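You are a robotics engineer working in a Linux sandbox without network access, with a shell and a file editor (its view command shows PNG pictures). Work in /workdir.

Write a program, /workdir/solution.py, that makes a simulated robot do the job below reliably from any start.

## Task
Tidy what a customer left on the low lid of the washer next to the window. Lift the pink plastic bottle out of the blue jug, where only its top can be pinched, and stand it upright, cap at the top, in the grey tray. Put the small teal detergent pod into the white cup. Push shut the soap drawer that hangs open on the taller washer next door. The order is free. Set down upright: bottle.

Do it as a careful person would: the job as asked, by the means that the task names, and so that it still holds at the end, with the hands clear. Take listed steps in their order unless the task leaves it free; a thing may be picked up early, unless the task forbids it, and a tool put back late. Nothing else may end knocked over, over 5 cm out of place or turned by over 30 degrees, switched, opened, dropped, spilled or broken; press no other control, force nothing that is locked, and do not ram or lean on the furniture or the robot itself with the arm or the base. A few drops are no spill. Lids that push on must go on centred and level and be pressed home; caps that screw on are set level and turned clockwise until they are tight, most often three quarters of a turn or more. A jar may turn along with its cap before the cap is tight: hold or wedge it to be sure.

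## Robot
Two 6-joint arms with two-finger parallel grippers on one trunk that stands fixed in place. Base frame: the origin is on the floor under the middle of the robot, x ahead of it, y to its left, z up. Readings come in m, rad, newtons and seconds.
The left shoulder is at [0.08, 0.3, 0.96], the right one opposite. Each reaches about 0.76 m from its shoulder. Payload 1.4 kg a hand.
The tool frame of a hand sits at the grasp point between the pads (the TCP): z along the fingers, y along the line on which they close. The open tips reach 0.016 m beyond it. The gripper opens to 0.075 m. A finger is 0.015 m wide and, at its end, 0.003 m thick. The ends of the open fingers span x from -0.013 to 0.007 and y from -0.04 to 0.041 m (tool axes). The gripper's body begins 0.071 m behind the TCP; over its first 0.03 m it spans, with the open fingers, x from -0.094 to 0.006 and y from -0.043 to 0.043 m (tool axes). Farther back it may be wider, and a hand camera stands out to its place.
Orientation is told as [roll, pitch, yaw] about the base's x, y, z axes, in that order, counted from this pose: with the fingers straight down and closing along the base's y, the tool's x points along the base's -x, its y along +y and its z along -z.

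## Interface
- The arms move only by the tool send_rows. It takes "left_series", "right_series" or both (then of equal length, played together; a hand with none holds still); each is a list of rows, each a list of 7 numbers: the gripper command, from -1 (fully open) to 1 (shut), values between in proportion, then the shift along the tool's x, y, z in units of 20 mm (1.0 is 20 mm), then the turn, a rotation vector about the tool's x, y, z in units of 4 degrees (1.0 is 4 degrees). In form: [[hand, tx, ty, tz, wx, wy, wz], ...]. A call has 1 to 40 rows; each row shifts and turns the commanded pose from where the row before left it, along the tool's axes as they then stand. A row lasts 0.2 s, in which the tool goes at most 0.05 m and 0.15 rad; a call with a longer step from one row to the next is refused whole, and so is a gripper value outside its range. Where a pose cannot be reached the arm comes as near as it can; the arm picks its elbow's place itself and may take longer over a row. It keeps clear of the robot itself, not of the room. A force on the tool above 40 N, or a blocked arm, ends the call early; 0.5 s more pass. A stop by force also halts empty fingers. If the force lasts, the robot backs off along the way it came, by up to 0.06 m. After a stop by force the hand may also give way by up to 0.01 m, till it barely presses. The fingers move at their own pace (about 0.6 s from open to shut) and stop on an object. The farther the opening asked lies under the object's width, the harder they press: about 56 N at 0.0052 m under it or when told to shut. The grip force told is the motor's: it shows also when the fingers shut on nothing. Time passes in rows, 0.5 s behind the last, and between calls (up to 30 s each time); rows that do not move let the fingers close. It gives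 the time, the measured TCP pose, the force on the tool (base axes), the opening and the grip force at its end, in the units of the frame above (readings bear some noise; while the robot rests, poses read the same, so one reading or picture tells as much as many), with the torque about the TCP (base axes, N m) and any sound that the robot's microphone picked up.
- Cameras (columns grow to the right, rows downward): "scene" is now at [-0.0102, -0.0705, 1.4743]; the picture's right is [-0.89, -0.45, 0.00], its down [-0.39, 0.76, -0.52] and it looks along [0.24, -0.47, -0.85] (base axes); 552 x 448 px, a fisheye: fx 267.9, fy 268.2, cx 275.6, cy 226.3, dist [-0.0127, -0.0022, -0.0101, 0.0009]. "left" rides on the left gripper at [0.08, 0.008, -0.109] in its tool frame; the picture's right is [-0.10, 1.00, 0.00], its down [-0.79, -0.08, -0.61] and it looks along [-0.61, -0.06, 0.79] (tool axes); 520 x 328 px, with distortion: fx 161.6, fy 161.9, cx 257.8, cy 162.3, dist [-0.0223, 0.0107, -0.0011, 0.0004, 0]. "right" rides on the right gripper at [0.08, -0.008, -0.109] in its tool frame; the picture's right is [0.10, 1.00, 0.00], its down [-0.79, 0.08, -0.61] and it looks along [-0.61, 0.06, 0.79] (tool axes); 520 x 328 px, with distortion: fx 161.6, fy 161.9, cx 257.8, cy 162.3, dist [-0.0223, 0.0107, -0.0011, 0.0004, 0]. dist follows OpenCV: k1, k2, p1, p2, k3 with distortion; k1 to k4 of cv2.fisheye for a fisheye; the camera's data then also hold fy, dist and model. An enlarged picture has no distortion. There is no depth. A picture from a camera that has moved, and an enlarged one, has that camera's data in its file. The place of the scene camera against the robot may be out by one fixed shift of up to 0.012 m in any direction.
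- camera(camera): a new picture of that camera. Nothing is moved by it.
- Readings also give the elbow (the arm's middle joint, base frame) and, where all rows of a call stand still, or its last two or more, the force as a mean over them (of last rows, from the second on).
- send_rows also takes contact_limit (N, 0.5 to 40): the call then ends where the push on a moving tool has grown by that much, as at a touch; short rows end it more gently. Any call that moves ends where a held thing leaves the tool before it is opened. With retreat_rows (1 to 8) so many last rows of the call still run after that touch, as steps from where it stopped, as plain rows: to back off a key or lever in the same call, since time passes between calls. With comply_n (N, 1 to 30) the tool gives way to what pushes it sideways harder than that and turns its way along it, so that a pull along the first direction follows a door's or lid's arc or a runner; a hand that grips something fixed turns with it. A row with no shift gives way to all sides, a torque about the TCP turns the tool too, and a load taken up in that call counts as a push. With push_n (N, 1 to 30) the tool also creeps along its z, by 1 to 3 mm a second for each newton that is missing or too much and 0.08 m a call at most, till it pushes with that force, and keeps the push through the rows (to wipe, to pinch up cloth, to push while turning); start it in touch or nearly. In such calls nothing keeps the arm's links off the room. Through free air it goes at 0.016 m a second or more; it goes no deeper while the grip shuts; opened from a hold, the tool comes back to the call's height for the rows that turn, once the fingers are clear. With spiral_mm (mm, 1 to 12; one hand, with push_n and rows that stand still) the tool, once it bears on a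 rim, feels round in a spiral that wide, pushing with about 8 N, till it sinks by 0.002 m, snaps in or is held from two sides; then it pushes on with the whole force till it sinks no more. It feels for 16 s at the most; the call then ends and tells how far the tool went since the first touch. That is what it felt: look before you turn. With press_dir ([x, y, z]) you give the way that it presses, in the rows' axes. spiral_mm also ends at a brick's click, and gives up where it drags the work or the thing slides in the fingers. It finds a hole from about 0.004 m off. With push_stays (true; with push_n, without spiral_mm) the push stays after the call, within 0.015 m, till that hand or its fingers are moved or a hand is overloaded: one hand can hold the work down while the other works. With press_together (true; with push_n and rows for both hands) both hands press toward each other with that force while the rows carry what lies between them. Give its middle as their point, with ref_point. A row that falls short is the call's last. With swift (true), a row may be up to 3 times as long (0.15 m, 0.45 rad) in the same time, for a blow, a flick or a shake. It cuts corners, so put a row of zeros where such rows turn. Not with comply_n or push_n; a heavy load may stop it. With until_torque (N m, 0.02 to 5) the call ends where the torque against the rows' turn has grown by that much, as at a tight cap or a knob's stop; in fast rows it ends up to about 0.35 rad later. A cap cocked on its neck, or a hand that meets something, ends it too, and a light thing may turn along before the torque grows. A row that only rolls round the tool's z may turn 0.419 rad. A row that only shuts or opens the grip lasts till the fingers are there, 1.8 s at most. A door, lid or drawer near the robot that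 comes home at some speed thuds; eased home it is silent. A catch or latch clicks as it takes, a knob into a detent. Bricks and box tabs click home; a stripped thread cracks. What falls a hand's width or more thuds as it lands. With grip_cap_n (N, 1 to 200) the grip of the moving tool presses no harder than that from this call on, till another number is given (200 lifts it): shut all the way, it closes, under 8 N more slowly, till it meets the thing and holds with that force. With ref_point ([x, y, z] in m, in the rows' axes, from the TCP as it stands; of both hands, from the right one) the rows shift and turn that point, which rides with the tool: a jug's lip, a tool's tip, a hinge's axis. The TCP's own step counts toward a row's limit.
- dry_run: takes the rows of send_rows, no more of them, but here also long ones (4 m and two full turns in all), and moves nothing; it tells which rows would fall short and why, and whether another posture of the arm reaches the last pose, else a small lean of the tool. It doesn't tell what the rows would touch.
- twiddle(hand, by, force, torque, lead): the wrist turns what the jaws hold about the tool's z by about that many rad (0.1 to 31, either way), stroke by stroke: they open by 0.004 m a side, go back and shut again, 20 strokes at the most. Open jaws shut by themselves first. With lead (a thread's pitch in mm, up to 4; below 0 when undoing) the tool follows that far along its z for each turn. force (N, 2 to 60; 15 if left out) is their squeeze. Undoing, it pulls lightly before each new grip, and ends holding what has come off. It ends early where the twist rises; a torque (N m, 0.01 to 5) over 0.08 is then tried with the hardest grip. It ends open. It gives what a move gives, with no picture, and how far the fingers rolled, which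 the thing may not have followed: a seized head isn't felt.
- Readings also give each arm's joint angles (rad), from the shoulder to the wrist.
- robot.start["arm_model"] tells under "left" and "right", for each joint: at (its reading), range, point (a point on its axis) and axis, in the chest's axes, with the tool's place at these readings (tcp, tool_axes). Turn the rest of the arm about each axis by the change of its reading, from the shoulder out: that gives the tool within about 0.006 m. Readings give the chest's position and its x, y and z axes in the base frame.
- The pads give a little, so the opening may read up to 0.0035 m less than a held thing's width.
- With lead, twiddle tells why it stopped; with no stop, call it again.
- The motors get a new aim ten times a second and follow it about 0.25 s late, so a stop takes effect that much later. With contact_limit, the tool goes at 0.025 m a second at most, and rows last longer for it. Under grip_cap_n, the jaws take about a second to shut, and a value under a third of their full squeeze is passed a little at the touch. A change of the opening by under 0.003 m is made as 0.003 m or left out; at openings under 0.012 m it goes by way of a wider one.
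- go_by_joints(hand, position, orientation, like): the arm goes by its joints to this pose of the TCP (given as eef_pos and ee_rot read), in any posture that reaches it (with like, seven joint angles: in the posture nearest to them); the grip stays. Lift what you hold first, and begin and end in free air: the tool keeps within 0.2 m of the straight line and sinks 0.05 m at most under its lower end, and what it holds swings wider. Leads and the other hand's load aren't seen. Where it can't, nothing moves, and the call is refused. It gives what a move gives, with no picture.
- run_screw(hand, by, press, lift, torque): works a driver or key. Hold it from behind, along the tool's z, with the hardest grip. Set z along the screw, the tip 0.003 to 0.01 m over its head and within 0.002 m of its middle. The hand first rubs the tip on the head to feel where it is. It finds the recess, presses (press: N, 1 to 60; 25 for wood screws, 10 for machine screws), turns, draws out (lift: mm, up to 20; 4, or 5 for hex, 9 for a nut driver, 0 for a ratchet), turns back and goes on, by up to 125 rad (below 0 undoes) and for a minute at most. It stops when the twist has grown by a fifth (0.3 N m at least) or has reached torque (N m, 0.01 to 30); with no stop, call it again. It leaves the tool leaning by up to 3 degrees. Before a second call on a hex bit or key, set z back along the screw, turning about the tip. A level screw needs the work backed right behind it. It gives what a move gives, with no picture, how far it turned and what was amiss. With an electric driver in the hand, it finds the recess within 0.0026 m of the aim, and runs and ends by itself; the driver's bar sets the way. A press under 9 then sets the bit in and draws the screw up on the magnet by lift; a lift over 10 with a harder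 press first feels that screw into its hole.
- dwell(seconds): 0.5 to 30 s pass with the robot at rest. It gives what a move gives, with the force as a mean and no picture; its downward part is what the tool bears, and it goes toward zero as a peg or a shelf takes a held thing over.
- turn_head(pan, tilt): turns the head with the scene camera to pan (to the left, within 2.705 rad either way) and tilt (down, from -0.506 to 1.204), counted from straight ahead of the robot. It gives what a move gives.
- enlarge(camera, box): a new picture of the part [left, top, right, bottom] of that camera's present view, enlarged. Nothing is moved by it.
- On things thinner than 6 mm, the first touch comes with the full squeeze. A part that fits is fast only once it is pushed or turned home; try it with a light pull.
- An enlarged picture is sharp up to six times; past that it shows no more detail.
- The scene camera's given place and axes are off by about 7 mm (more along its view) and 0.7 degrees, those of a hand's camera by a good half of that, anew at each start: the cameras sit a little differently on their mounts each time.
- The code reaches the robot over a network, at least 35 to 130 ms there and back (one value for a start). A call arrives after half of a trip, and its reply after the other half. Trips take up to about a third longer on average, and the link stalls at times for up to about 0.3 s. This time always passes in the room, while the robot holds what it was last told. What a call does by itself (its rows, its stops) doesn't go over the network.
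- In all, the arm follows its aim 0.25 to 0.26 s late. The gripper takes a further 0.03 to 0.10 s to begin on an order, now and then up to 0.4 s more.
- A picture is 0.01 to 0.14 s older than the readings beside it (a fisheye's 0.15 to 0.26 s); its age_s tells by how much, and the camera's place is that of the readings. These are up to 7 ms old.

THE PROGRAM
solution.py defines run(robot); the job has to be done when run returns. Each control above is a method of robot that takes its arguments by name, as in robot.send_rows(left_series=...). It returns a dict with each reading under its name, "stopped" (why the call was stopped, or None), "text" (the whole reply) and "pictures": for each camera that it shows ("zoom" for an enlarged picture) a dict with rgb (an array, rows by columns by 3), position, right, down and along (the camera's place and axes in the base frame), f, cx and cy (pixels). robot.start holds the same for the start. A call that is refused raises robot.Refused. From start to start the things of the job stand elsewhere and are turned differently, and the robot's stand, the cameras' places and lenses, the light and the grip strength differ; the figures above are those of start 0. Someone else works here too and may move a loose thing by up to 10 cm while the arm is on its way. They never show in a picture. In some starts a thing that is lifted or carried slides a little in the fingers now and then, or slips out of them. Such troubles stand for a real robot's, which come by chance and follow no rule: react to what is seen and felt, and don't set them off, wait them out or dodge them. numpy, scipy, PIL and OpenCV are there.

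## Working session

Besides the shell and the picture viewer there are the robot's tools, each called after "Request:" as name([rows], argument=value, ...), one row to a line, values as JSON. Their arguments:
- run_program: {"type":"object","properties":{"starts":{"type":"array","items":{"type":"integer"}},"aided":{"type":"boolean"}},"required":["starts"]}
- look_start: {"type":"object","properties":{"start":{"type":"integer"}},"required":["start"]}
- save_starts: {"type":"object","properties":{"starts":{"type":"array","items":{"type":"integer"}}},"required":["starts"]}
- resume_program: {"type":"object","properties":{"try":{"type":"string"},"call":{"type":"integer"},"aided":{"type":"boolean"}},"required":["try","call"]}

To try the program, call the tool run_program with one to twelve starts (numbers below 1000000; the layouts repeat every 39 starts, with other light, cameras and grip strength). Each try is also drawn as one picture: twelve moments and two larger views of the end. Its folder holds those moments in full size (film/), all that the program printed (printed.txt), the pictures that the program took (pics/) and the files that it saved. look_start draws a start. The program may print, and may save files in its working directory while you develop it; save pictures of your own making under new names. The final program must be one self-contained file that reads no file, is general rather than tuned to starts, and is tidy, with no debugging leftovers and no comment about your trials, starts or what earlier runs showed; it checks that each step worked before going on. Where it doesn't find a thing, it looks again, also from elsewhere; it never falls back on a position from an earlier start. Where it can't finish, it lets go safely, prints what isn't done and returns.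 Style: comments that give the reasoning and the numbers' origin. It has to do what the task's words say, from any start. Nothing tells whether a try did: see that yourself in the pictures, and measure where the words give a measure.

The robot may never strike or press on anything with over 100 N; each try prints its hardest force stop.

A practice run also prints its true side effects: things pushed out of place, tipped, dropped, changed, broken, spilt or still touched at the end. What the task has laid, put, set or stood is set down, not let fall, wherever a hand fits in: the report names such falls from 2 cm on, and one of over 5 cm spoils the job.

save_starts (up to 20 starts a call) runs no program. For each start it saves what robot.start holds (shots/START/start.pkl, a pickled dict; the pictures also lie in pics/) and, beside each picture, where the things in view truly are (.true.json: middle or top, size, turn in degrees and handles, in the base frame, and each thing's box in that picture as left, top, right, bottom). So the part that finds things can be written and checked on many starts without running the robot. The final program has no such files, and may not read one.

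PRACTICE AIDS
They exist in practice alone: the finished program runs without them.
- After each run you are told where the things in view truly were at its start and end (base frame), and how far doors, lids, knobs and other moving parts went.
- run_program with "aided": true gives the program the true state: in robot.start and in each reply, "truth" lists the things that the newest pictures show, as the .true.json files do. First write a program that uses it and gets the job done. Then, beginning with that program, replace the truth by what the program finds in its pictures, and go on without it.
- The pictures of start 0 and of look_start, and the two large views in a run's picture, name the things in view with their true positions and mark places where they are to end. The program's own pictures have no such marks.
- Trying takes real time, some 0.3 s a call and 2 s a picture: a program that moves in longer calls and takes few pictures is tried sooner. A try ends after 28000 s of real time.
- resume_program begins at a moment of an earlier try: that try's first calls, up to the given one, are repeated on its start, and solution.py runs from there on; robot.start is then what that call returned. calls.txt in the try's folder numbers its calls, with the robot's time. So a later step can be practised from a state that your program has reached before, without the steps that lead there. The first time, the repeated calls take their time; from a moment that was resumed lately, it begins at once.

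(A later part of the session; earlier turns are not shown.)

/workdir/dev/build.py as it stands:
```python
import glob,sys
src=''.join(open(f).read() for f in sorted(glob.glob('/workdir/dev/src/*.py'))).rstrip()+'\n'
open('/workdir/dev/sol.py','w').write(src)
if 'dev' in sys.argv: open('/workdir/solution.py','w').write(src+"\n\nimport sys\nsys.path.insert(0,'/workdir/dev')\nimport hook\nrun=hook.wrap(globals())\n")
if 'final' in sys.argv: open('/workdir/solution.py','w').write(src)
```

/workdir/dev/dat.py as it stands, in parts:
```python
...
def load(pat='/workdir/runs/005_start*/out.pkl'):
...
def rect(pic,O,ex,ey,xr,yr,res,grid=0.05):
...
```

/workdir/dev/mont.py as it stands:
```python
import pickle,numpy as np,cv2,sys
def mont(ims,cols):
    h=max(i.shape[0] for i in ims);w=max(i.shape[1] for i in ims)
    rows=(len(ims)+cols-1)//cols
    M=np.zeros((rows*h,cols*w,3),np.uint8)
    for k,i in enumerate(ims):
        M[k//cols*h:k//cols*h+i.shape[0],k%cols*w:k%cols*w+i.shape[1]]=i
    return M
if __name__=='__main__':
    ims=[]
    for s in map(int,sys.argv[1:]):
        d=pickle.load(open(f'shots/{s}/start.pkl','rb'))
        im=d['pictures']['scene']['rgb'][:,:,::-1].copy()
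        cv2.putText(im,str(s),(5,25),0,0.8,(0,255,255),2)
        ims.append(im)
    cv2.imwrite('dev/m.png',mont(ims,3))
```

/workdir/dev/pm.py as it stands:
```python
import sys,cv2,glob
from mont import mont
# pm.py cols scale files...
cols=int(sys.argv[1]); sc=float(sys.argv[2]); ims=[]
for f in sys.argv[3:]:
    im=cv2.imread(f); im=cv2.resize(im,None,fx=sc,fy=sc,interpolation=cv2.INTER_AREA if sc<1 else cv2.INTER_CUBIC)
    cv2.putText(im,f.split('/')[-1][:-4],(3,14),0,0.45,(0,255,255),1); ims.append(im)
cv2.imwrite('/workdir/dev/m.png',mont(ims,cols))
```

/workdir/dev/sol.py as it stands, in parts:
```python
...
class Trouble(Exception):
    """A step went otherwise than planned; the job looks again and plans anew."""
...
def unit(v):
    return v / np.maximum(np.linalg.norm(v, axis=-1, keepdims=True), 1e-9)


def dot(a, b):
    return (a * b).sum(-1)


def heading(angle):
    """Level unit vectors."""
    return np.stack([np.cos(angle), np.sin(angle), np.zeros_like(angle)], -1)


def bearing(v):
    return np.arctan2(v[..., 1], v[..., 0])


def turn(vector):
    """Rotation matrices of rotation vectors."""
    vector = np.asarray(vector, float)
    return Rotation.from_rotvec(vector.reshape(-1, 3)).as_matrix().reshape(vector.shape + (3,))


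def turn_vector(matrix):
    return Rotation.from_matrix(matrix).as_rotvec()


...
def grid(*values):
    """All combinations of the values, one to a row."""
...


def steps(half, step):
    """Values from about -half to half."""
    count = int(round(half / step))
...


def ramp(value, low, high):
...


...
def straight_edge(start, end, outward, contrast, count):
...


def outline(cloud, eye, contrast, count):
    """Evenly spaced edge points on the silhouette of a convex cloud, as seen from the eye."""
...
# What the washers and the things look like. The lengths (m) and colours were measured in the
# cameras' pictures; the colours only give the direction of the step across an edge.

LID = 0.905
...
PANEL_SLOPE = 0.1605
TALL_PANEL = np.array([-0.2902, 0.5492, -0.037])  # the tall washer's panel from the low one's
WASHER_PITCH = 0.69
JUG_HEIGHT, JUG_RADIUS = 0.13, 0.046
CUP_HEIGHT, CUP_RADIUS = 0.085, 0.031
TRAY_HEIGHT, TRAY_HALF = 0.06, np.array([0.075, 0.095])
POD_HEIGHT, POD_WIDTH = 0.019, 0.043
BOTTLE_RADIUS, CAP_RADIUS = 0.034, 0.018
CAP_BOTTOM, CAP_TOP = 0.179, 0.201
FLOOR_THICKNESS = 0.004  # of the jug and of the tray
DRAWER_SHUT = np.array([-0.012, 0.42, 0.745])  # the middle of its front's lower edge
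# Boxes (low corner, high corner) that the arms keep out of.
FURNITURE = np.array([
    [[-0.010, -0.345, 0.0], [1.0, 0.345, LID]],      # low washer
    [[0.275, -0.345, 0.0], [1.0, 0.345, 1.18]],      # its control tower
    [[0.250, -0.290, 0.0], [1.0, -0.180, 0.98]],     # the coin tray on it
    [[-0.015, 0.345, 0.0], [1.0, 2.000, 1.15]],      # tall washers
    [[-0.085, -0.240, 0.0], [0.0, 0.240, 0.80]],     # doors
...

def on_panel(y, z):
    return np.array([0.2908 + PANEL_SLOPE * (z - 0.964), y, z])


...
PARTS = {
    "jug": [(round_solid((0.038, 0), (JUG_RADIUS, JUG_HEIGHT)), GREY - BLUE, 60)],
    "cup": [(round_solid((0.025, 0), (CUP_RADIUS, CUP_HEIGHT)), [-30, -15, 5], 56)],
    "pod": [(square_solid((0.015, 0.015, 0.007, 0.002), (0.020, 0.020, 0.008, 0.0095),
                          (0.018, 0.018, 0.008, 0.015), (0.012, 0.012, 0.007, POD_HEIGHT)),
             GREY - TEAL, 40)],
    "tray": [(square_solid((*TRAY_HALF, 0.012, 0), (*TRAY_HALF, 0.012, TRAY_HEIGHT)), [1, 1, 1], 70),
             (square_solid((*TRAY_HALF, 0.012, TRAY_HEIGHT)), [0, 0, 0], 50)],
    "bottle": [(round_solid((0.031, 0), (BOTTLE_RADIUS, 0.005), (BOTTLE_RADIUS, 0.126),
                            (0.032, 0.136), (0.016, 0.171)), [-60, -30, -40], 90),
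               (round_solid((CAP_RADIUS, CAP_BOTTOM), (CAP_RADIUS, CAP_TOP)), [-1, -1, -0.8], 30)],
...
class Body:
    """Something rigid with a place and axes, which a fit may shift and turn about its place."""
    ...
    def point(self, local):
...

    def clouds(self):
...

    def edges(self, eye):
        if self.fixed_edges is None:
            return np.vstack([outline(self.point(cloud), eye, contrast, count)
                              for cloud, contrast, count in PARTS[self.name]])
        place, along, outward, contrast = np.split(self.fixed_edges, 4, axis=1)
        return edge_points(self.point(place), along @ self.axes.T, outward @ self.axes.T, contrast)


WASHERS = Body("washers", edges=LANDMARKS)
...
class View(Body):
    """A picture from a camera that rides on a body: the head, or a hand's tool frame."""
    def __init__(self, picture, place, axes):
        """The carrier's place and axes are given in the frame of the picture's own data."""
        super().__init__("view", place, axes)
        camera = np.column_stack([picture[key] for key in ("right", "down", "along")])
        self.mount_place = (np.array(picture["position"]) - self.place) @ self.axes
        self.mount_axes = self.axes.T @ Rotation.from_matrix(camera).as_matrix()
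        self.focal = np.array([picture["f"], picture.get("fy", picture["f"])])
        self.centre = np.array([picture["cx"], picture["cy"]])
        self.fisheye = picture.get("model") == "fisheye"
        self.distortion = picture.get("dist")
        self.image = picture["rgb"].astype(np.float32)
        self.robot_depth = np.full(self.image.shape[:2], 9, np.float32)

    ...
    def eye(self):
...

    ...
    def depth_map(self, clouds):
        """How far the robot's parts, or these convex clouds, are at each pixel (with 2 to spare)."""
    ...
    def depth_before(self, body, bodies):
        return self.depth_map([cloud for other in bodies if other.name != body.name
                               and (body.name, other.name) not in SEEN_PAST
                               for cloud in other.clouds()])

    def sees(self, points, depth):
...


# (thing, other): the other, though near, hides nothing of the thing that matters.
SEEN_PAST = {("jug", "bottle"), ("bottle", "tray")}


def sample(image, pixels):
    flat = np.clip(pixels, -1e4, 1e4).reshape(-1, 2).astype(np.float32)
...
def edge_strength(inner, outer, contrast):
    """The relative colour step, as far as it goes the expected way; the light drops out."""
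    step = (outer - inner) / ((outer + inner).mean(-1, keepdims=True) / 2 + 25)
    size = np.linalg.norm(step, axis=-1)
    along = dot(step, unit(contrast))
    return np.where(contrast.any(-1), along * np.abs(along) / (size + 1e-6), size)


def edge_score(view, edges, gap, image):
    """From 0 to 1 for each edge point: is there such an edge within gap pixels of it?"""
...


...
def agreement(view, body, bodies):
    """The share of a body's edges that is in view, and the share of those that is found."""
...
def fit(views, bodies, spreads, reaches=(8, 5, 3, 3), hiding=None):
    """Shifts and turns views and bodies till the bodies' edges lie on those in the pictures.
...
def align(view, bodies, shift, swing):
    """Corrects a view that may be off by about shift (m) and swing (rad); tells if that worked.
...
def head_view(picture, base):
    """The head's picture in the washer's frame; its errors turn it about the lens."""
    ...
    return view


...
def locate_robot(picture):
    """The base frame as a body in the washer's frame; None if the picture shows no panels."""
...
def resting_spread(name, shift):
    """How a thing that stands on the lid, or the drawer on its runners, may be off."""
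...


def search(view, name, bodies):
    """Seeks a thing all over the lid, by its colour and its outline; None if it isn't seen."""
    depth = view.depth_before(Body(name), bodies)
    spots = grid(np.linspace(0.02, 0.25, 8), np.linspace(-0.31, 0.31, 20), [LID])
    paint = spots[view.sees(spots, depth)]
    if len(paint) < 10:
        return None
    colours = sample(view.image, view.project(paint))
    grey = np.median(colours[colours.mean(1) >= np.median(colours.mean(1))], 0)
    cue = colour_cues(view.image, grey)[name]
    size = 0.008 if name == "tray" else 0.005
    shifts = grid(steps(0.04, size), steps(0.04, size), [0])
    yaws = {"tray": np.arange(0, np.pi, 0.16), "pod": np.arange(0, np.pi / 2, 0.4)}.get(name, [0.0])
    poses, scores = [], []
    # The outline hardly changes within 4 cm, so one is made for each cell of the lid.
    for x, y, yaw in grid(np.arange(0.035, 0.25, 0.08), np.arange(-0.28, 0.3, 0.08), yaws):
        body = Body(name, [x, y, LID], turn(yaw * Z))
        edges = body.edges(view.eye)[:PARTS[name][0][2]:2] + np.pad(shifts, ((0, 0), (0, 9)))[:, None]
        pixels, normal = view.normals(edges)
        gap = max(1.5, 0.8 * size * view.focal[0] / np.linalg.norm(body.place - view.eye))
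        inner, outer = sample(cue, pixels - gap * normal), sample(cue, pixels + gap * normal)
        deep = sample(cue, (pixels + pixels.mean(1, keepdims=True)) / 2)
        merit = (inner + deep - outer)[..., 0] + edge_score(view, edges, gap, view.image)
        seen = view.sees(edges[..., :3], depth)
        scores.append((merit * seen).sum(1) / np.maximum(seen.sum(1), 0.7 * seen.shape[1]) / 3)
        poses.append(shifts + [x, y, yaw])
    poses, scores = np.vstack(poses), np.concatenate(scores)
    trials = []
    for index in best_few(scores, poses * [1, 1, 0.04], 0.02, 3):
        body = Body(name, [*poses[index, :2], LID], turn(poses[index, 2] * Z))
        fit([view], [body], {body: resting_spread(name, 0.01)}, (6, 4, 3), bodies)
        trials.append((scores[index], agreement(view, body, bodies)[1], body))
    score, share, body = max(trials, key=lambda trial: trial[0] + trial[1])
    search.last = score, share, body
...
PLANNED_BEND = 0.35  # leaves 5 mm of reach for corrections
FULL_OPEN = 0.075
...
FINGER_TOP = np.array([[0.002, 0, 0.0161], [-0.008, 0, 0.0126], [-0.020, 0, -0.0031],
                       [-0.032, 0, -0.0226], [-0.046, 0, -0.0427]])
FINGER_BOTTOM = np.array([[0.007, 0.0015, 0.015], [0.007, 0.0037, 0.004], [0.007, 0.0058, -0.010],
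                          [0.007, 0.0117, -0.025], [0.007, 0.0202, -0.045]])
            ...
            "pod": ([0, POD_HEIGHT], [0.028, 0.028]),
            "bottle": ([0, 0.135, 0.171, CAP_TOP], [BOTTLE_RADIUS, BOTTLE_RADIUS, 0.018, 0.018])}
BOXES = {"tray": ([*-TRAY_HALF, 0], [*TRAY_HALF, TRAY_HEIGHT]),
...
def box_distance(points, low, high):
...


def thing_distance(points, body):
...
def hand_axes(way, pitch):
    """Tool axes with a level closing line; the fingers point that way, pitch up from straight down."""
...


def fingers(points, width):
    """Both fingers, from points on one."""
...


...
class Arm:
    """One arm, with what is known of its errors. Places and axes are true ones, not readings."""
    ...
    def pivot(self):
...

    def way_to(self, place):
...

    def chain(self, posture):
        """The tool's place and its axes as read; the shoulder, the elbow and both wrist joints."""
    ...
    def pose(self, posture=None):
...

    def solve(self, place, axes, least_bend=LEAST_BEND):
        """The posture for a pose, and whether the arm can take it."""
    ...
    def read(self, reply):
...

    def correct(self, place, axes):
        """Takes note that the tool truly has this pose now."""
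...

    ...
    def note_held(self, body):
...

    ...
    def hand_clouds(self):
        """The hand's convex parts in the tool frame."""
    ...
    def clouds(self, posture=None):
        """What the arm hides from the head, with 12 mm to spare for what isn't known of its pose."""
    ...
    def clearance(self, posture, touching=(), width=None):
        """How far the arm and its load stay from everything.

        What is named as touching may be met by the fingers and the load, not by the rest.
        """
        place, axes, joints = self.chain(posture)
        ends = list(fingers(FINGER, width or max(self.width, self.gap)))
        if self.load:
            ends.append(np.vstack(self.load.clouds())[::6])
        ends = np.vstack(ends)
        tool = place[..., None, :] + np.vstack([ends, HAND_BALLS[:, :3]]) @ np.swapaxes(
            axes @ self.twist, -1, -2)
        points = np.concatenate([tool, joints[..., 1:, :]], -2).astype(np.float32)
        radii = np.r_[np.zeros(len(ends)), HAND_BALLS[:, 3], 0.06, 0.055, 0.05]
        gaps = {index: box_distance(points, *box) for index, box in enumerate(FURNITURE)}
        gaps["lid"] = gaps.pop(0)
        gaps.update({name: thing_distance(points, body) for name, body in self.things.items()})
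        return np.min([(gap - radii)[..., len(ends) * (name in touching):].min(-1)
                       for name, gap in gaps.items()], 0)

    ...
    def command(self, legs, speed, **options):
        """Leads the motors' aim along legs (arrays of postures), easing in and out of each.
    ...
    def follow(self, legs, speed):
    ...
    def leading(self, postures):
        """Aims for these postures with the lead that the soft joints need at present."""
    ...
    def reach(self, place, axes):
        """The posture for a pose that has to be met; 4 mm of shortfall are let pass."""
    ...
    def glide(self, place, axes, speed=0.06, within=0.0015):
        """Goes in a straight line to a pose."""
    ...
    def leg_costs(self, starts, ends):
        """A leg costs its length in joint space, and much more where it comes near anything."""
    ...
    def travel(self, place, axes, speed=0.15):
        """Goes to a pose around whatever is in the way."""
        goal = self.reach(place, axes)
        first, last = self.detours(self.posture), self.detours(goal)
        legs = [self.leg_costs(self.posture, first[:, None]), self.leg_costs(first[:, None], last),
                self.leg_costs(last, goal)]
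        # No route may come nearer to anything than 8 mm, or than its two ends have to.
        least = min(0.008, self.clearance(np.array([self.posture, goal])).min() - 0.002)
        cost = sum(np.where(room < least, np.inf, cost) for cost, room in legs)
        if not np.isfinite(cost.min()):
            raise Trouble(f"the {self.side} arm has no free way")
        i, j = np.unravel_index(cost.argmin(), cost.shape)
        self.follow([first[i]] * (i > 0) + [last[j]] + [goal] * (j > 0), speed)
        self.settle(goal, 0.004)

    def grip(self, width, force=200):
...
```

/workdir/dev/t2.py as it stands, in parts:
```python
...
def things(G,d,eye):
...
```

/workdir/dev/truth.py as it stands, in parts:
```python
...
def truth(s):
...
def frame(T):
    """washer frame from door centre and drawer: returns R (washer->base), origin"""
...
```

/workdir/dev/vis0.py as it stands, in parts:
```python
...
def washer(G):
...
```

```bash
cd /workdir/dev; python - <<'EOF'
f='src/c_vision.py'; s=open(f).read()
s=s.replace('''        return self.depth_map([cloud for other in bodies if other.name != body.name
                               and (body.name, other.name) not in SEEN_PAST
                               for cloud in other.clouds()])
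''','''        return self.depth_map([cloud for other in bodies if other.name != body.name
                               for cloud in other.screens(self.eye)])
''')
s=s.replace('''# (thing, other): the other, though near, hides nothing of the thing that matters.
SEEN_PAST = {("jug", "bottle"), ("bottle", "tray")}


''','')
s=s.replace('''    size = np.linalg.norm(step, axis=-1)
''','''    step = 2 * step - step.mean(-1, keepdims=True)  # hue counts double: shading has none
    size = np.linalg.norm(step, axis=-1)
''')
s=s.replace('''def search(view, name, bodies):
    """Seeks a thing all over the lid, by its colour and its outline; None if it isn't seen."""
    depth = view.depth_before(Body(name), bodies)
    spots = grid(np.linspace(0.02, 0.25, 8), np.linspace(-0.31, 0.31, 20), [LID])
''','''def search_drawer(view):
    """The drawer at the opening where its front's outline shows best; None if it isn't seen."""
    drawers = [Body("drawer", DRAWER_SHUT - opening * X) for opening in np.arange(0, 0.18, 0.002)]
    edges = np.array([drawer.edges(view.eye) for drawer in drawers])
    seen = view.sees(edges[..., :3], view.robot_depth)
    drawer = drawers[(edge_score(view, edges, 1.5, view.image) * seen).mean(1).argmax()]
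    fit([view], [drawer], {drawer: resting_spread("drawer", 0.003)}, (3, 3))
    shown, found = agreement(view, drawer, [])
    return drawer if shown > 0.5 and found > 0.4 else None


def search(view, name, bodies):
    """Seeks a thing all over the lid, by its colour and its outline; None if it isn't seen."""
    depth = view.depth_before(Body(name), bodies)
    spots = grid(np.linspace(0.02, 0.25, 8), np.linspace(-0.31, 0.31, 20), [LID])
''')
s=s.replace('''        edges = body.edges(view.eye)[:PARTS[name][0][2]:2] + np.pad(shifts, ((0, 0), (0, 9)))[:, None]
''','''        # It stands clear of the tower and of the tall washer.
        back_left = np.vstack(body.clouds())[:, :2].max(0)
        free = shifts[np.all(back_left + shifts[:, :2] < [0.29, 0.355], 1)]
        if not len(free):
            continue
        edges = body.edges(view.eye)[::2] + np.pad(free, ((0, 0), (0, 9)))[:, None]
''').replace("poses.append(shifts + [x, y, yaw])","poses.append(free + [x, y, yaw])")
open(f,'w').write(s)
f='src/b_room.py'; s=open(f).read()
s=s.replace('''    def edges(self, eye):
        if self.fixed_edges is None:
            return np.vstack([outline(self.point(cloud), eye, contrast, count)
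                              for cloud, contrast, count in PARTS[self.name]])
''','''    def screens(self, eye):
        """Clouds that hide what is behind them. What stands in a vessel is before its far half."""
        if self.name not in ("jug", "tray", "cup"):
            return self.clouds()
        cloud = self.clouds()[0]
        return [cloud[(cloud - self.place) @ heading(bearing(eye - self.place)) * side > -0.005]
                for side in (1, -1)]

    def edges(self, eye):
        if self.fixed_edges is None:
            edges = np.vstack([outline(self.point(cloud), eye, contrast, count)
                               for cloud, contrast, count in PARTS[self.name]])
            # Where the bottle's two parts meet there is no silhouette.
            height = (edges[:, :3] - self.place) @ self.axes[:, 2]
            return edges[(height < NECK - 1e-4) | (height > CAP_BOTTOM + 1e-4)]
''').replace("CAP_BOTTOM, CAP_TOP = 0.179, 0.201","NECK, CAP_BOTTOM, CAP_TOP = 0.171, 0.179, 0.201").replace("(0.016, 0.171)","(0.016, NECK)")
s=s.replace("[-30, -15, 5], 56","[0, 0, 0], 56").replace("TRAY_HEIGHT)), [0, 0, 0], 50)","TRAY_HEIGHT)), [1, 1, 1], 50)")
open(f,'w').write(s)
f='src/d_arm.py'; s=open(f).read()
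s=s.replace("[0, 0.135, 0.171, CAP_TOP]","[0, 0.135, NECK, CAP_TOP]")
s=s.replace('''        self.follow([first[i]] * (i > 0) + [last[j]] + [goal] * (j > 0), speed)
''','''        legs = np.array([first[i]] * (i > 0) + [last[j]] + [goal] * (j > 0))
        self.follow(self.leading(legs) if self.load else legs, speed)
''').replace("        legs = [self.leg_costs(self.posture, first[:, None])","        parts = [self.leg_costs(self.posture, first[:, None])").replace("for cost, room in legs)","for cost, room in parts)").replace("self.leg_costs(first[:, None], last),\n                self","self.leg_costs(first[:, None], last),\n                 self")
open(f,'w').write(s)
EOF
cat > src/e_job.py <<'EOF'
# ---------------------------------------------------------------------------------------------
# Plans. Each tries many ways of holding the hand and gives the best with its worth: the room
# that it leaves (m, up to ENOUGH_ROOM), less a little for whatever is awkward about it.

ENOUGH_ROOM = 0.025
STANDOFF = 0.09  # from here the hand's camera sees a thing whole, and errors can't make it touch
POD_PAD = np.array([0.001, 0, 0.009])  # the fingertips' middle, about 8 mm over their lowest point
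CAP_PAD = np.array([-0.005, 0, -0.004])  # deeper in, where a finger is as high as the cap
CAP_MIDDLE = (CAP_BOTTOM + CAP_TOP) / 2
PUSH_HEIGHT = 0.077  # on the drawer's front: between its handle and its upper edge


def best_of(room, penalty):
    worth = np.where(room > 0, np.minimum(room, ENOUGH_ROOM) - penalty, -1)
    return worth.argmax(), worth.max()


def drawn_back(place, axes, distances):
    """Paths of poses that lie these distances back along the fingers."""
    return place[:, None] - np.array(distances)[:, None] * axes[:, None, :, 2], axes[:, None]


def plan_push(arm):
    """The pose in which the shut fingers just touch the drawer's front."""
    drawer = arm.things["drawer"]
    way, pitch = grid(steps(0.6, 0.1), np.radians(np.arange(55, 91, 5))).T
    axes = hand_axes(way, pitch)
    place = drawer.point(PUSH_HEIGHT * Z) - axes @ FINGER_TOP[0]
    stroke = np.linspace(-0.07, DRAWER_SHUT[0] - drawer.place[0] + 0.005, 4)
    # The drawer gives way, so only the furniture counts.
    free_arm = copy.copy(arm)
    free_arm.things = {}
    room = free_arm.room(place[:, None] + stroke[:, None] * X, axes[:, None], ("tall washer",), 0.001)
    swing = way - arm.way_to(place)
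    best, worth = best_of(room, 0.01 * (way ** 2 + swing ** 2 + (pitch - 1.25) ** 2))
    return worth, place[best], axes[best]


def plan_pod_grasp(arm):
    pod = arm.things["pod"]
    swing, pitch = grid(steps(1.2, 0.08), np.radians(np.arange(10, 56, 4))).T
    way = arm.way_to(pod.place) + swing
    axes = hand_axes(way, pitch)
    place = pod.place + 0.0105 * Z - axes @ POD_PAD
    room = arm.room(*drawn_back(place, axes, [0, 0.03, 0.06, STANDOFF]), ("pod", "lid"), POD_OPENING)
    # The fingers turn the pod square to them as they shut, but the less they have to the better.
    askew = (way - bearing(pod.axes[:, 0]) + np.pi / 4) % (np.pi / 2) - np.pi / 4
    best, worth = best_of(room, 0.03 * askew ** 2 + 0.003 * swing ** 2 + 0.01 * (pitch - 0.6) ** 2)
    return worth, place[best], axes[best]


def plan_pod_release(arm, pod_middle):
    """The pose that holds the pod's middle (given in the tool frame) in the cup's mouth."""
    cup = arm.things["cup"]
    swing, pitch = grid(steps(0.9, 0.1), np.radians(np.arange(15, 86, 5))).T
    axes = hand_axes(arm.way_to(cup.place) + swing, pitch)
    place = cup.place + (CUP_HEIGHT + 0.012) * Z - axes @ pod_middle
    places = place[:, None] + np.array([0, 0.025])[:, None] * Z
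    room = arm.room(places, axes[:, None], ("cup",), POD_OPENING)
    best, worth = best_of(room, 0.003 * swing ** 2 + 0.01 * (pitch - 0.6) ** 2)
    return worth, place[best], axes[best]


def cap_hold(pitch):
    """The bottle in the tool frame when its cap is pinched at this pitch."""
    axes = hand_axes(0.0, pitch).T
    return Body("bottle", CAP_PAD - CAP_MIDDLE * axes[:, 2], axes)


def upright_path(arm, hold, foot, way, rise, tilt, count=4):
    """Hand poses that raise a standing bottle's foot straight up while its top tilts to the robot.

    The tilt makes the hand swing about the shoulder, so it rises without needing more reach.
    """
    up = hold.axes[:, 2]
    ahead = unit(np.cross(Y, up))
    level = np.array([ahead, np.cross(up, ahead), up])
    share = np.linspace(0, 1, count)[:, None]
    tilting = np.cross(heading(arm.way_to(foot)), Z) * np.asarray(tilt)[..., None]
    axes = turn(share * tilting[..., None, :]) @ (turn(np.asarray(way)[..., None] * Z) @ level)[..., None, :, :]
    return foot[..., None, :] + share * rise * Z - axes @ hold.place, axes


def plan_upright(arm, hold, feet, margins, rise):
    """Where, of these feet with their margins, and how the hand best lifts or lowers the bottle."""
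    index, swing, tilt = grid(np.arange(len(feet)), steps(0.45, 0.15), np.arange(0, 0.26, 0.05)).T
    foot, margin = feet[index.astype(int)], margins[index.astype(int)]
    way = arm.way_to(foot) + swing
    places, axes = upright_path(arm, hold, foot, way, rise, tilt)
    before, _ = drawn_back(places[:, 0], axes[:, 0], [STANDOFF, STANDOFF / 2])
    free_arm = copy.copy(arm)
    free_arm.load = None
    room = free_arm.room(np.concatenate([before, places], 1), axes[:, [0, 0, 0, 1, 2, 3]],
                         ("bottle",), CAP_OPENING)
    best, worth = best_of(np.minimum(room, margin),
                          0.01 * swing ** 2 + 0.01 * tilt + 0.05 * (0.04 - np.minimum(margin, 0.04)))
    return worth, foot[best], way[best], tilt[best]


def tray_spots(things):
    """Places for the bottle's foot in the tray, and the room from there to its walls."""
    local = grid(steps(0.027, 0.009), steps(0.048, 0.012), [FLOOR_THICKNESS])
    margins = (TRAY_HALF - 0.002 - BOTTLE_RADIUS - np.abs(local[:, :2])).min(1)
    return things["tray"].point(local), margins


def handover_spots(things, taker):
    """Free places on the lid, and how much room and reach they leave to the arm that goes on."""
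    feet = grid(np.arange(0.045, 0.2, 0.02), steps(0.28, 0.02), [LID])
    margins = np.min([thing_distance(feet + 0.02 * Z, body) - BOTTLE_RADIUS - 0.015
                      for name, body in things.items() if name != "bottle"], 0)
    margins = np.minimum(margins, 0.745 - np.linalg.norm((feet - taker.pivot)[:, :2], axis=1))
    return feet[margins > 0.005], margins[margins > 0.005]


def plan_bottle(arm, feet, margins):
    """The pitch of the pinch that serves best both for the lift and for one of these places."""
    bottle = arm.things["bottle"]
    plans = [(-1, None)]
    for pitch in np.radians(np.arange(50, 111, 6)):
        hold = cap_hold(pitch)
        worth = plan_upright(arm, hold, bottle.place[None], np.ones(1), LIFT)[0]
        if worth > 0 and len(feet):
            worth = min(worth, plan_upright(arm, hold, feet, margins, LOWERING)[0])
            plans.append((worth - 0.004 * (pitch - 1.2) ** 2, hold))
    return max(plans, key=lambda plan: plan[0])


# ---------------------------------------------------------------------------------------------
# The job

POD_OPENING, CAP_OPENING = 0.066, 0.066
POD_GRIP, CAP_GRIP = 10, 45  # N
LIFT = JUG_HEIGHT + 0.02
LOWERING = TRAY_HEIGHT + 0.025
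LID_MIDDLE = np.array([0.12, 0.02, 0.96])
TRIES = 5


class Job:
    def __init__(self, robot):
        self.robot = robot
        self.things = {}  # where each thing is known to be; what a hand holds is not among them
        self.base = self.find_washers()
        self.arms = [Arm(robot, side, self.base, self.things) for side in ("left", "right")]
        self.head_place = self.base.point(robot.start["pictures"]["scene"]["position"])
        self.head_angles = None
        self.parked = set()

    # Looking

    def find_washers(self):
        base = locate_robot(self.robot.start["pictures"]["scene"])
        for pan in (-0.4, 0.3, -1.1, 1.0):
            if base is None:
                self.robot.turn_head(pan=pan, tilt=0.7)
                base = locate_robot(self.robot.camera(camera="scene")["pictures"]["scene"])
        if base is None:
            raise Trouble("the washers are not to be seen")
        return base

    def bodies(self):
        return [*self.things.values(), *(arm.held() for arm in self.arms if arm.load)]

    def head_look(self, target):
        """An enlarged, corrected head picture of what lies around a point."""
        ray = (target - self.head_place) @ self.base.axes
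        angles = float(bearing(ray)), float(np.arctan2(-ray[2], np.hypot(*ray[:2])))
        if angles != self.head_angles:
            self.robot.turn_head(pan=angles[0], tilt=angles[1])
            self.head_angles = angles
        # 130 pixels to each side are 28 degrees, which takes in the whole lid.
        whole = self.robot.start["pictures"]["scene"]
        box = [int(whole[key]) + half for half in (-130, 130) for key in ("cx", "cy")]
        view = head_view(self.robot.enlarge(camera="scene", box=box)["pictures"]["zoom"], self.base)
        view.robot_depth = view.depth_map([cloud for arm in self.arms for cloud in arm.clouds()])
        if not align(view, [WASHERS], 0.015, 0.012):
            raise Trouble("the head doesn't make out the washers")
        return view

    def hand_view(self, arm, picture):
        """A hand's picture with the tool frame as its carrier, as far as that is known yet."""
        place, axes, _ = arm.chain(arm.posture)
        view = View(picture, (place - arm.shift - self.base.place) @ self.base.axes,
                    self.base.axes.T @ axes)
        view.place, view.axes = arm.pose()
        if arm.lens_shift is not None:
            view.mount_place += arm.lens_shift
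            view.robot_depth = view.depth_map([view.point(cloud) for cloud in arm.hand_clouds()])
        return view

    def measure_lens(self, arm):
        """Each camera sits a few mm off its nominal place; the fingers' edges in its picture tell."""
        picture = self.robot.enlarge(camera=arm.side, box=[110, 100, 410, 290])["pictures"]["zoom"]
        view = self.hand_view(arm, picture)
        view.place, view.axes = np.zeros(3), np.eye(3)
        edges = [straight_edge(start, end, outward * np.sign(start[1]) * Y, [1, 1, 1], 6)
                 for rim, outward in ((FINGER_TOP, -1), (FINGER_BOTTOM, 1))
                 for line in fingers(rim, arm.gap) for start, end in zip(line, line[1:])]
        edges = np.vstack(edges)
        shifts = grid(steps(0.009, 0.001), steps(0.009, 0.001), steps(0.012, 0.003)) @ view.mount_axes.T
        scores = edge_score(view, edges - np.pad(shifts, ((0, 0), (0, 9)))[:, None], 2, view.image)
        view.place = shifts[(scores.mean(1) - 0.01 * dot(shifts, shifts) / 0.004 ** 2).argmax()]
        fit([view], [Body("fingers", edges=edges)], {view: [0.002] * 3 + [0] * 3}, (4, 3, 2))
        arm.lens_shift = view.place

    def look(self, arm, target=None, shift=0.005, swing=0.015):
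        """Corrects what is known of the hand's pose, and of the things, by the hand's camera."""
        view = self.hand_view(arm, self.robot.camera(camera=arm.side)["pictures"][arm.side])
        hiding = self.bodies()
        view.robot_depth = view.depth_map(arm.held().clouds() if arm.load else [])
        standing = [WASHERS, *self.things.values()]
        if not align(view, standing, shift, swing):
            raise Trouble(f"the {arm.side} hand doesn't make out the washers")
        spreads = {view: np.repeat([shift, swing], 3)}
        spreads.update({body: resting_spread(name, 0.002) for name, body in self.things.items()})
        fit([view], standing, spreads, (4, 3, 3))
        arm.correct(view.place, view.axes)
        if target and agreement(view, self.things[target], hiding)[1] < 0.4:
            del self.things[target]
            raise Trouble(f"the {target} is not where it was")
        return view

    def review(self, view):
        """Checks the things on the lid against a picture and seeks those that are missing."""
        held = [arm.load.name for arm in self.arms if arm.load]
        for name in ("jug", "bottle", "cup", "tray", "pod"):
            if name in held:
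                continue
            known = self.things.get(name)
            if known:
                shown, found = agreement(view, known, self.bodies())
                if shown < 0.3 or found > 0.4:
                    continue
                del self.things[name]
            if name == "bottle":
                body = "jug" in self.things and Body(name, self.things["jug"].point(FLOOR_THICKNESS * Z))
            else:
                body = search(view, name, self.bodies())
            if body:
                self.things[name] = body

    def survey(self):
        self.review(self.head_look(LID_MIDDLE))

    def need(self, *names):
        missing = [name for name in names if name not in self.things]
        if missing:
            raise Trouble("not found: " + ", ".join(missing))

    # Moving

    def park(self, arm):
        """Draws the arm in, turned so that it hides as little as may be from the head."""
        if arm.side in self.parked:
            return
        way = bearing(self.base.axes[:, 0]) + arm.sign * np.arange(0, 2.1, 0.25)
        places = arm.pivot + 0.25 * heading(way) + 0.05 * Z
        axes = hand_axes(way, 0.7)
        postures = arm.solve(places, axes)[0]
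        sights = np.vstack([grid([0, 0.15], np.linspace(-0.33, 0.33, 8), [LID]),
                            grid([-0.14, 0], [0.36, 0.48, 0.6], [0.75, 0.9])])
        rays = unit(sights - self.head_place)
        parts = np.concatenate([arm.chain(postures)[2], places[:, None]], 1) - self.head_place
        passing = np.linalg.norm(np.cross(parts[:, :, None], rays), axis=-1).min(1)
        hidden = ramp(-passing, -0.14, -0.06).mean(1)
        best, _ = best_of(arm.clearance(postures) - 0.03, hidden * 0.02 + 1e-4 * np.arange(len(way)))
        arm.travel(places[best], axes[best])
        self.parked.add(arm.side)

    def call_up(self, arm):
        """Parks the other arm; at its first use, measures this one's errors well clear of all."""
        for other in self.arms:
            if other is not arm:
                self.park(other)
        self.parked.discard(arm.side)
        if arm.lens_shift is None:
            way = arm.way_to(LID_MIDDLE)
            far = np.clip((-0.13 - arm.pivot[0]) / np.cos(way), 0.28, 0.5)
            arm.grip(FULL_OPEN)
            arm.travel(arm.pivot + far * heading(way) + 0.1 * Z, hand_axes(way, 0.75))
            self.measure_lens(arm)
            # Unmeasured, a hand may be off by 6 degrees and, with the head's error, by 3 cm.
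            self.look(arm, shift=0.015, swing=0.05)

    def close_in(self, arm, target, plan, approach):
        """Brings the hand to the pose that plan() gives, looking at the target on the way.

        approach(axes) gives the offset of the pose from which the hand goes in straight.
        """
        for _ in range(4):
            worth, place, axes = plan()
            if worth < 0:
                raise Trouble(f"no way to the {target} for the {arm.side} arm")
            here, here_axes = arm.pose()
            if (np.linalg.norm(place + approach(axes) - here) < 0.03
                    and np.linalg.norm(turn_vector(here_axes.T @ axes)) < 0.2):
                break
            arm.travel(place + approach(axes), axes)
            self.survey()
            self.need(target)
            self.look(arm, target, 0.008, 0.025)
        offset = place - self.things[target].place
        for share in (0.35, 0.1):
            arm.glide(self.things[target].place + offset + share * approach(axes), axes)
            self.look(arm, target, 0.003, 0.01)
        arm.glide(self.things[target].place + offset, axes, within=0.001)

    def take(self, arm, name, force, least, most):
        arm.grip(0, force)
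        if not least < arm.gap < most:
            raise Trouble(f"the fingers shut to {arm.gap:.3f} m on the {name}")
        arm.note_held(self.things.pop(name))

    def back_off(self, arm, distance=STANDOFF):
        place, axes = arm.pose()
        arm.glide(place - distance * axes[:, 2], axes, 0.08, 0.01)

    # The three steps

    def drawer_is_shut(self):
        self.things.pop("drawer", None)
        drawer = search_drawer(self.head_look(DRAWER_SHUT + [0, 0.04, 0.12]))
        if drawer is None:
            raise Trouble("not found: drawer")
        self.things["drawer"] = drawer
        return drawer.place[0] > DRAWER_SHUT[0] - 0.004

    def shut_drawer(self):
        arm = max(self.arms, key=lambda arm: plan_push(arm)[0])
        self.call_up(arm)
        arm.grip(0, 20)
        self.close_in(arm, "drawer", lambda: plan_push(arm), lambda axes: -0.07 * X)
        place, axes = arm.pose()
        home = place + (DRAWER_SHUT[0] - self.things["drawer"].place[0]) * X
        arm.glide(home - 0.012 * X, axes, 0.04, 0.005)
        arm.command([arm.leading(arm.reach(home + 0.02 * X, axes))], 0.015, contact_limit=28)
        self.things["drawer"].place = DRAWER_SHUT.copy()
        arm.glide(home - 0.07 * X, axes, 0.08, 0.01)
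        self.look(arm)

    def pod_is_in_cup(self):
        self.survey()
        return "pod" not in self.things and self.pod_dropped

    pod_dropped = False

    def put_pod_in_cup(self):
        self.need("pod", "cup")
        arm = max(self.arms, key=lambda arm: min(plan_pod_grasp(arm)[0],
                                                 plan_pod_release(arm, POD_PAD)[0]))
        self.call_up(arm)
        arm.grip(POD_OPENING)
        self.close_in(arm, "pod", lambda: plan_pod_grasp(arm), lambda axes: -STANDOFF * axes[:, 2])
        self.take(arm, "pod", POD_GRIP, 0.03, 0.058)
        self.back_off(arm, 0.05)
        self.look(arm)
        middle = arm.load.point(POD_HEIGHT / 2 * Z) * [1, 0, 1]
        self.close_in(arm, "cup", lambda: plan_pod_release(arm, middle),
                      lambda axes: 0.02 * Z - 0.03 * axes[:, 2])
        self.look(arm)
        arm.load = None
        arm.grip(POD_OPENING)
        self.pod_dropped = True
        self.look(arm)
        self.back_off(arm, 0.06)
        self.look(arm)

    def bottle_is_in_tray(self):
        self.survey()
        self.need("bottle", "tray")
        local = (self.things["bottle"].place - self.things["tray"].place) @ self.things["tray"].axes
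        return np.all(np.abs(local[:2]) < TRAY_HALF - BOTTLE_RADIUS + 0.005)

    def move_bottle(self):
        options = []
        for arm, other in (self.arms, self.arms[::-1]):
            options.append((*plan_bottle(arm, *tray_spots(self.things)), arm, None))
        if max(option[0] for option in options) < 0.008:
            for arm, other in (self.arms, self.arms[::-1]):
                worth, hold = plan_bottle(arm, *handover_spots(self.things, other))
                options.append((worth / 2, hold, arm, other))
        worth, hold, arm, taker = max(options, key=lambda option: option[0])
        if worth < 0:
            raise Trouble("no arm can move the bottle")
        self.call_up(arm)
        arm.grip(CAP_OPENING)

        def spots():
            return handover_spots(self.things, taker) if taker else tray_spots(self.things)

        def plan_grasp():
            foot = self.things["bottle"].place
            worth, hold = plan_bottle(arm, *spots())
            if worth < 0:
                return worth, None, None
            _, _, way, _ = plan_upright(arm, hold, foot[None], np.ones(1), LIFT)
            places, axes = upright_path(arm, hold, foot, way, 0, 0)
            return worth, places[0], axes[0]

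        self.close_in(arm, "bottle", plan_grasp, lambda axes: -STANDOFF * axes[:, 2])
        self.take(arm, "bottle", CAP_GRIP, 0.028, 0.042)
        foot, way = arm.held().place, bearing(np.cross(arm.pose()[1][:, 1], Z))
        for tilt in np.arange(0, 0.31, 0.02):
            places, axes = upright_path(arm, arm.load, foot, way, LIFT, tilt)
            if arm.solve(places[-1], axes[-1], PLANNED_BEND)[1]:
                break
        for place, hand in zip(places[1:], axes[1:]):
            arm.glide(place, hand, 0.06, 0.003)
            self.robot.camera(camera=arm.side)
        self.survey()
        worth, foot, way, tilt = plan_upright(arm, arm.load, *spots(), LOWERING)
        places, axes = upright_path(arm, arm.load, foot, way, LOWERING, tilt)
        arm.travel(places[-1], axes[-1], 0.1)
        self.survey()
        for place, hand in zip(places[-2:0:-1], axes[-2:0:-1]):
            arm.glide(place, hand, 0.05, 0.002)
        self.look(arm)
        places, axes = upright_path(arm, arm.load, foot, way, LOWERING, tilt)
        arm.glide(places[0] + 0.006 * Z, axes[0], 0.04, 0.002)
        arm.follow([arm.leading(arm.reach(places[0] - 0.004 * Z, axes[0]))], 0.02)
        self.look(arm)
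        self.things["bottle"], arm.load = Body("bottle", foot), None
        arm.grip(CAP_OPENING)
        self.back_off(arm)
        self.look(arm, "bottle")

    def work(self):
        steps_left = {"drawer": (self.drawer_is_shut, self.shut_drawer),
                      "pod": (self.pod_is_in_cup, self.put_pod_in_cup),
                      "bottle": (self.bottle_is_in_tray, self.move_bottle)}
        for arm in self.arms:
            place, axes = arm.pose()
            way = arm.way_to(place)
            arm.glide(arm.pivot + 0.25 * heading(way) + 0.05 * Z, hand_axes(way, 0.7), 0.15, 0.02)
            self.park(arm)
        self.survey()
        for name, (is_done, step) in steps_left.items():
            for _ in range(3 if name == "bottle" else 2):
                try:
                    for arm in self.arms:
                        self.park(arm)
                    if is_done():
                        print(name, "done")
                        break
                    step()
                except Trouble as trouble:
                    print(trouble)
                    return
        for arm in self.arms:
            self.park(arm)


def run(robot):
    Job(robot).work()
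EOF
python - <<'EOF'
f='/workdir/dev/src/b_room.py'; s=open(f).read()
a=s.index('FURNITURE = np.array(['); b=s.index('def on_panel')
s=s[:a]+'''FURNITURE = {
    "lid": ([-0.010, -0.345, 0], [1, 0.345, LID]),
    "tower": ([0.275, -0.345, 0], [1, 0.345, 1.18]),
    "coin tray": ([0.250, -0.290, 0], [1, -0.180, 0.98]),
    "tall washer": ([-0.015, 0.345, 0], [1, 2, 1.15]),
    "door": ([-0.085, -0.240, 0], [0, 0.240, 0.80]),
    "tall washer's door": ([-0.085, 0.450, 0], [0, 0.930, 0.75]),
    "window": ([-2, -1, 0], [1, -0.400, 2.5]),
}


'''+s[b:]
open(f,'w').write(s)
f='/workdir/dev/src/d_arm.py'; s=open(f).read()
s=s.replace('''        gaps = {index: box_distance(points, *box) for index, box in enumerate(FURNITURE)}
        gaps["lid"] = gaps.pop(0)
''','''        gaps = {name: box_distance(points, *box) for name, box in FURNITURE.items()}
''')
open(f,'w').write(s)
EOF
python build.py
cat > u3.py <<'EOF'
import pickle,time,sys,numpy as np,sol
from sol import *
from truth import truth,frame
np.set_printoptions(precision=3,suppress=True,linewidth=200)
def world(s):
    T=truth(s); Rw,o=frame(T)
    class R: start=pickle.load(open(f'/workdir/shots/{s}/start.pkl','rb'))
    base=Body('base',-Rw.T@o,Rw.T); th={}
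    for n in('jug','bottle','cup','tray','pod'):
        if n in T:
            p=Rw.T@(T[n]['centre']-o); p[2]=LID+(0.004 if n=='bottle' else 0)
            th[n]=Body(n,p,Rw.T@turn(np.radians(T[n].get('yaw',0))*Z))
    th['drawer']=Body('drawer',DRAWER_SHUT-0.1*X)
    return th,[Arm(R,h,base,th) for h in('left','right')]
def desc(arm,p):
    if p[0]<0: return '   --  '
    A=p[2]; return '%2.0f/p%2.0f/s%3.0f'%(p[0]*1e3,np.degrees(np.arccos(-A[2,2])),np.degrees(bearing(np.cross(A[:,1],Z))-arm.way_to(p[1])))
if __name__=='__main__':
  for s in range(39):
    th,(L,R)=world(s); t=time.time(); o=[f'{s:2d} push',desc(L,plan_push(L)),desc(R,plan_push(R))]
    th['drawer'].place=DRAWER_SHUT.copy()
    if 'pod' in th: o+=['pod',desc(R,plan_pod_grasp(R))]; th.pop('pod')
    else: o+=['pod     ??    ']
    o+=['cup',desc(R,plan_pod_release(R,POD_PAD)),'bottle']
    best=-1
    for a in(L,R):
        w,h=plan_bottle(a,*tray_spots(th)); o+=[a.side[0]+('%2.0f/p%3.0f'%(w*1e3,np.degrees(np.arccos(-h.axes[2,2]))) if h else ' --    ')]; best=max(best,w)
    if best<0.012:
        w,h=plan_bottle(R,*handover_spots(th,L)); o+=['relay %.0f'%(w*1e3)]
        if h:
            _,foot,_,_=plan_upright(R,h,*handover_spots(th,L),LOWERING); th['bottle'].place=foot; o+=[str(foot[:2]),'%.0f'%(1e3*plan_bottle(L,*tray_spots(th))[0])]
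    print(*o,'%.1fs'%(time.time()-t))
EOF
python u3.py
```

```text
 0 push 25/p70/s  5 19/p80/s-33 pod 19/p42/s -9 cup 25/p35/s  0 bottle l --     r25/p 68 4.8s
 1 push 25/p70/s -1 19/p80/s-35 pod     ??     cup 25/p35/s -0 bottle l --     r25/p 68 3.9s
 2 push 15/p80/s 39 19/p90/s-22 pod 19/p42/s -9 cup 25/p40/s  0 bottle l --     r24/p 86 2.0s
 3 push 25/p70/s  5 20/p80/s-27 pod 25/p42/s  9 cup 22/p65/s  0 bottle l --     r24/p 86 2.9s
 4 push 17/p75/s 34 20/p80/s-28 pod    --   cup 25/p35/s  0 bottle l --     r24/p 92 1.6s
 5 push 20/p75/s 32 20/p75/s-32 pod 24/p50/s -5 cup 24/p50/s  0 bottle l --     r23/p 86 1.0s
 6 push 17/p75/s 33 20/p80/s-30 pod 24/p46/s-19 cup 25/p45/s  0 bottle l 6/p110 r24/p 86 2.3s
 7 push 18/p80/s 39 20/p75/s-32 pod 24/p42/s 23 cup 22/p65/s  0 bottle l --     r20/p 92 0.4s
 8 push 25/p70/s  6 21/p75/s-30 pod    --   cup 25/p35/s -0 bottle l --     r24/p 86 2.8s
 9 push 25/p70/s  5 20/p85/s-26 pod 25/p34/s 18 cup 21/p70/s -0 bottle l --     r24/p 92 1.2s
10 push 25/p65/s  5 20/p75/s-32 pod 24/p34/s 28 cup 23/p60/s  0 bottle l --     r24/p 92 1.4s
11 push 18/p80/s 39 20/p75/s-31 pod  4/p50/s -9 cup 23/p60/s  0 bottle l --     r22/p 92 0.4s
12 push  9/p75/s-35 19/p85/s-24 pod  3/p50/s 32 cup 25/p40/s  0 bottle l22/p 98 r 8/p 98 1.0s
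13 push 17/p75/s 32 19/p85/s-22 pod 23/p50/s-32 cup 24/p55/s  0 bottle l14/p104 r23/p 92 1.5s
14 push 15/p80/s 41 20/p80/s-28 pod     ??     cup 25/p35/s  0 bottle l --     r18/p 92 0.3s
15 push 15/p80/s 41 20/p80/s-29 pod 24/p34/s-28 cup 24/p50/s -0 bottle l --     r24/p 86 2.2s
16 push 25/p75/s -5 18/p80/s-38 pod 24/p34/s 23 cup 25/p35/s  0 bottle l --     r25/p 74 3.5s
17 push 21/p70/s 31 21/p75/s-28 pod 23/p50/s 19 cup 24/p55/s  0 bottle l --     r24/p 92 2.3s
18 push 23/p70/s 22    --   pod 25/p34/s  5 cup 23/p60/s -0 bottle l --     r --     relay 23 [0.045 0.06 ] 23 1.9s
19 push 16/p75/s 35 20/p85/s-27 pod 24/p54/s  5 cup 24/p55/s -0 bottle l23/p 86 r23/p 92 3.7s
20 push    --      --   pod 24/p34/s-23 cup 23/p60/s -0 bottle l23/p 86 r24/p 92 4.8s
21 push 15/p80/s 39    --   pod  7/p54/s 14 cup 25/p45/s  0 bottle l --     r13/p104 0.2s
22 push 25/p70/s -1    --   pod 24/p38/s 28 cup 20/p75/s  0 bottle l --     r23/p 92 0.8s
23 push 25/p70/s  0 19/p80/s-35 pod 14/p54/s 23 cup 25/p35/s  0 bottle l --     r25/p 68 4.9s
24 push 25/p70/s -4 18/p80/s-36 pod 24/p50/s -0 cup 25/p35/s -0 bottle l --     r25/p 68 4.8s
25 push 25/p65/s  2 19/p85/s-23 pod 25/p42/s  9 cup 24/p55/s  0 bottle l --     r24/p 92 1.6s
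26 push    --      --   pod 25/p34/s 14 cup 24/p55/s  0 bottle l --     r23/p 92 0.7s
27 push 25/p70/s  2 20/p80/s-28 pod 25/p34/s -5 cup 24/p50/s  0 bottle l --     r25/p 86 3.6s
28 push 25/p70/s  2 20/p75/s-31 pod 24/p50/s  5 cup 22/p65/s  0 bottle l --     r24/p 92 0.9s
29 push 25/p70/s  8 20/p75/s-32 pod 24/p34/s 32 cup 23/p60/s  0 bottle l --     r25/p 86 2.1s
30 push 25/p65/s 10 20/p80/s-28 pod     ??     cup 25/p35/s -0 bottle l --     r25/p 80 2.4s
31 push 25/p70/s  2    --   pod     ??     cup 22/p65/s  0 bottle l --     r 9/p 98 relay 3 [0.045 0.08 ] 23 1.1s
32 push 25/p70/s  4 21/p80/s-22 pod 24/p38/s-37 cup 22/p65/s  0 bottle l --     r23/p 92 0.6s
33 push 15/p80/s 40    --   pod 25/p38/s  0 cup 24/p50/s  0 bottle l --     r --     relay -1000 0.0s
34 push 21/p75/s 28 19/p80/s-32 pod 24/p46/s-19 cup 25/p40/s -0 bottle l --     r25/p 80 3.2s
35 push 14/p80/s 44 20/p80/s-25 pod    --   cup 23/p60/s  0 bottle l --     r19/p 98 0.3s
36 push 21/p75/s 30    --   pod 24/p38/s 32 cup 23/p60/s -0 bottle l --     r24/p 92 1.5s
37 push  8/p75/s 39 19/p80/s-32 pod  9/p46/s  0 cup 24/p50/s  0 bottle l22/p 86 r25/p 86 3.9s
38 push 25/p65/s  5 20/p80/s-29 pod 25/p34/s-18 cup 23/p60/s -0 bottle l --     r24/p 86 1.6s
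```

```bash
cd /workdir/dev; ls ../runs/005_start11/film | head -20; python pm.py 2 0.8 ../runs/005_start11/film/$(ls ../runs/005_start11/film | sed -n 3p) ../runs/005_start0/film/$(ls ../runs/005_start0/film | sed -n 3p)
python - <<'EOF'
import pickle,numpy as np,cv2,sol
from dat import rect
d=pickle.load(open('/workdir/shots/2/start.pkl','rb'))
im=rect(d['pictures']['scene'],[0,0,0.89],[0,1,0],[1,0,0],(0.5,-0.5),(0.4,-0.2),0.0015,0.1)
m=cv2.imread('m.png'); 
from mont import mont
cv2.imwrite('m.png',mont([m,im],1))
EOF
```

```text
00_0s.png
01_6s.png
02_6s.png
03_6s.png
04_11s.png
05_17s.png
06_17s.png
07_22s.png
08_29s.png
09_34s.png
10_34s.png
11_37s.png
```

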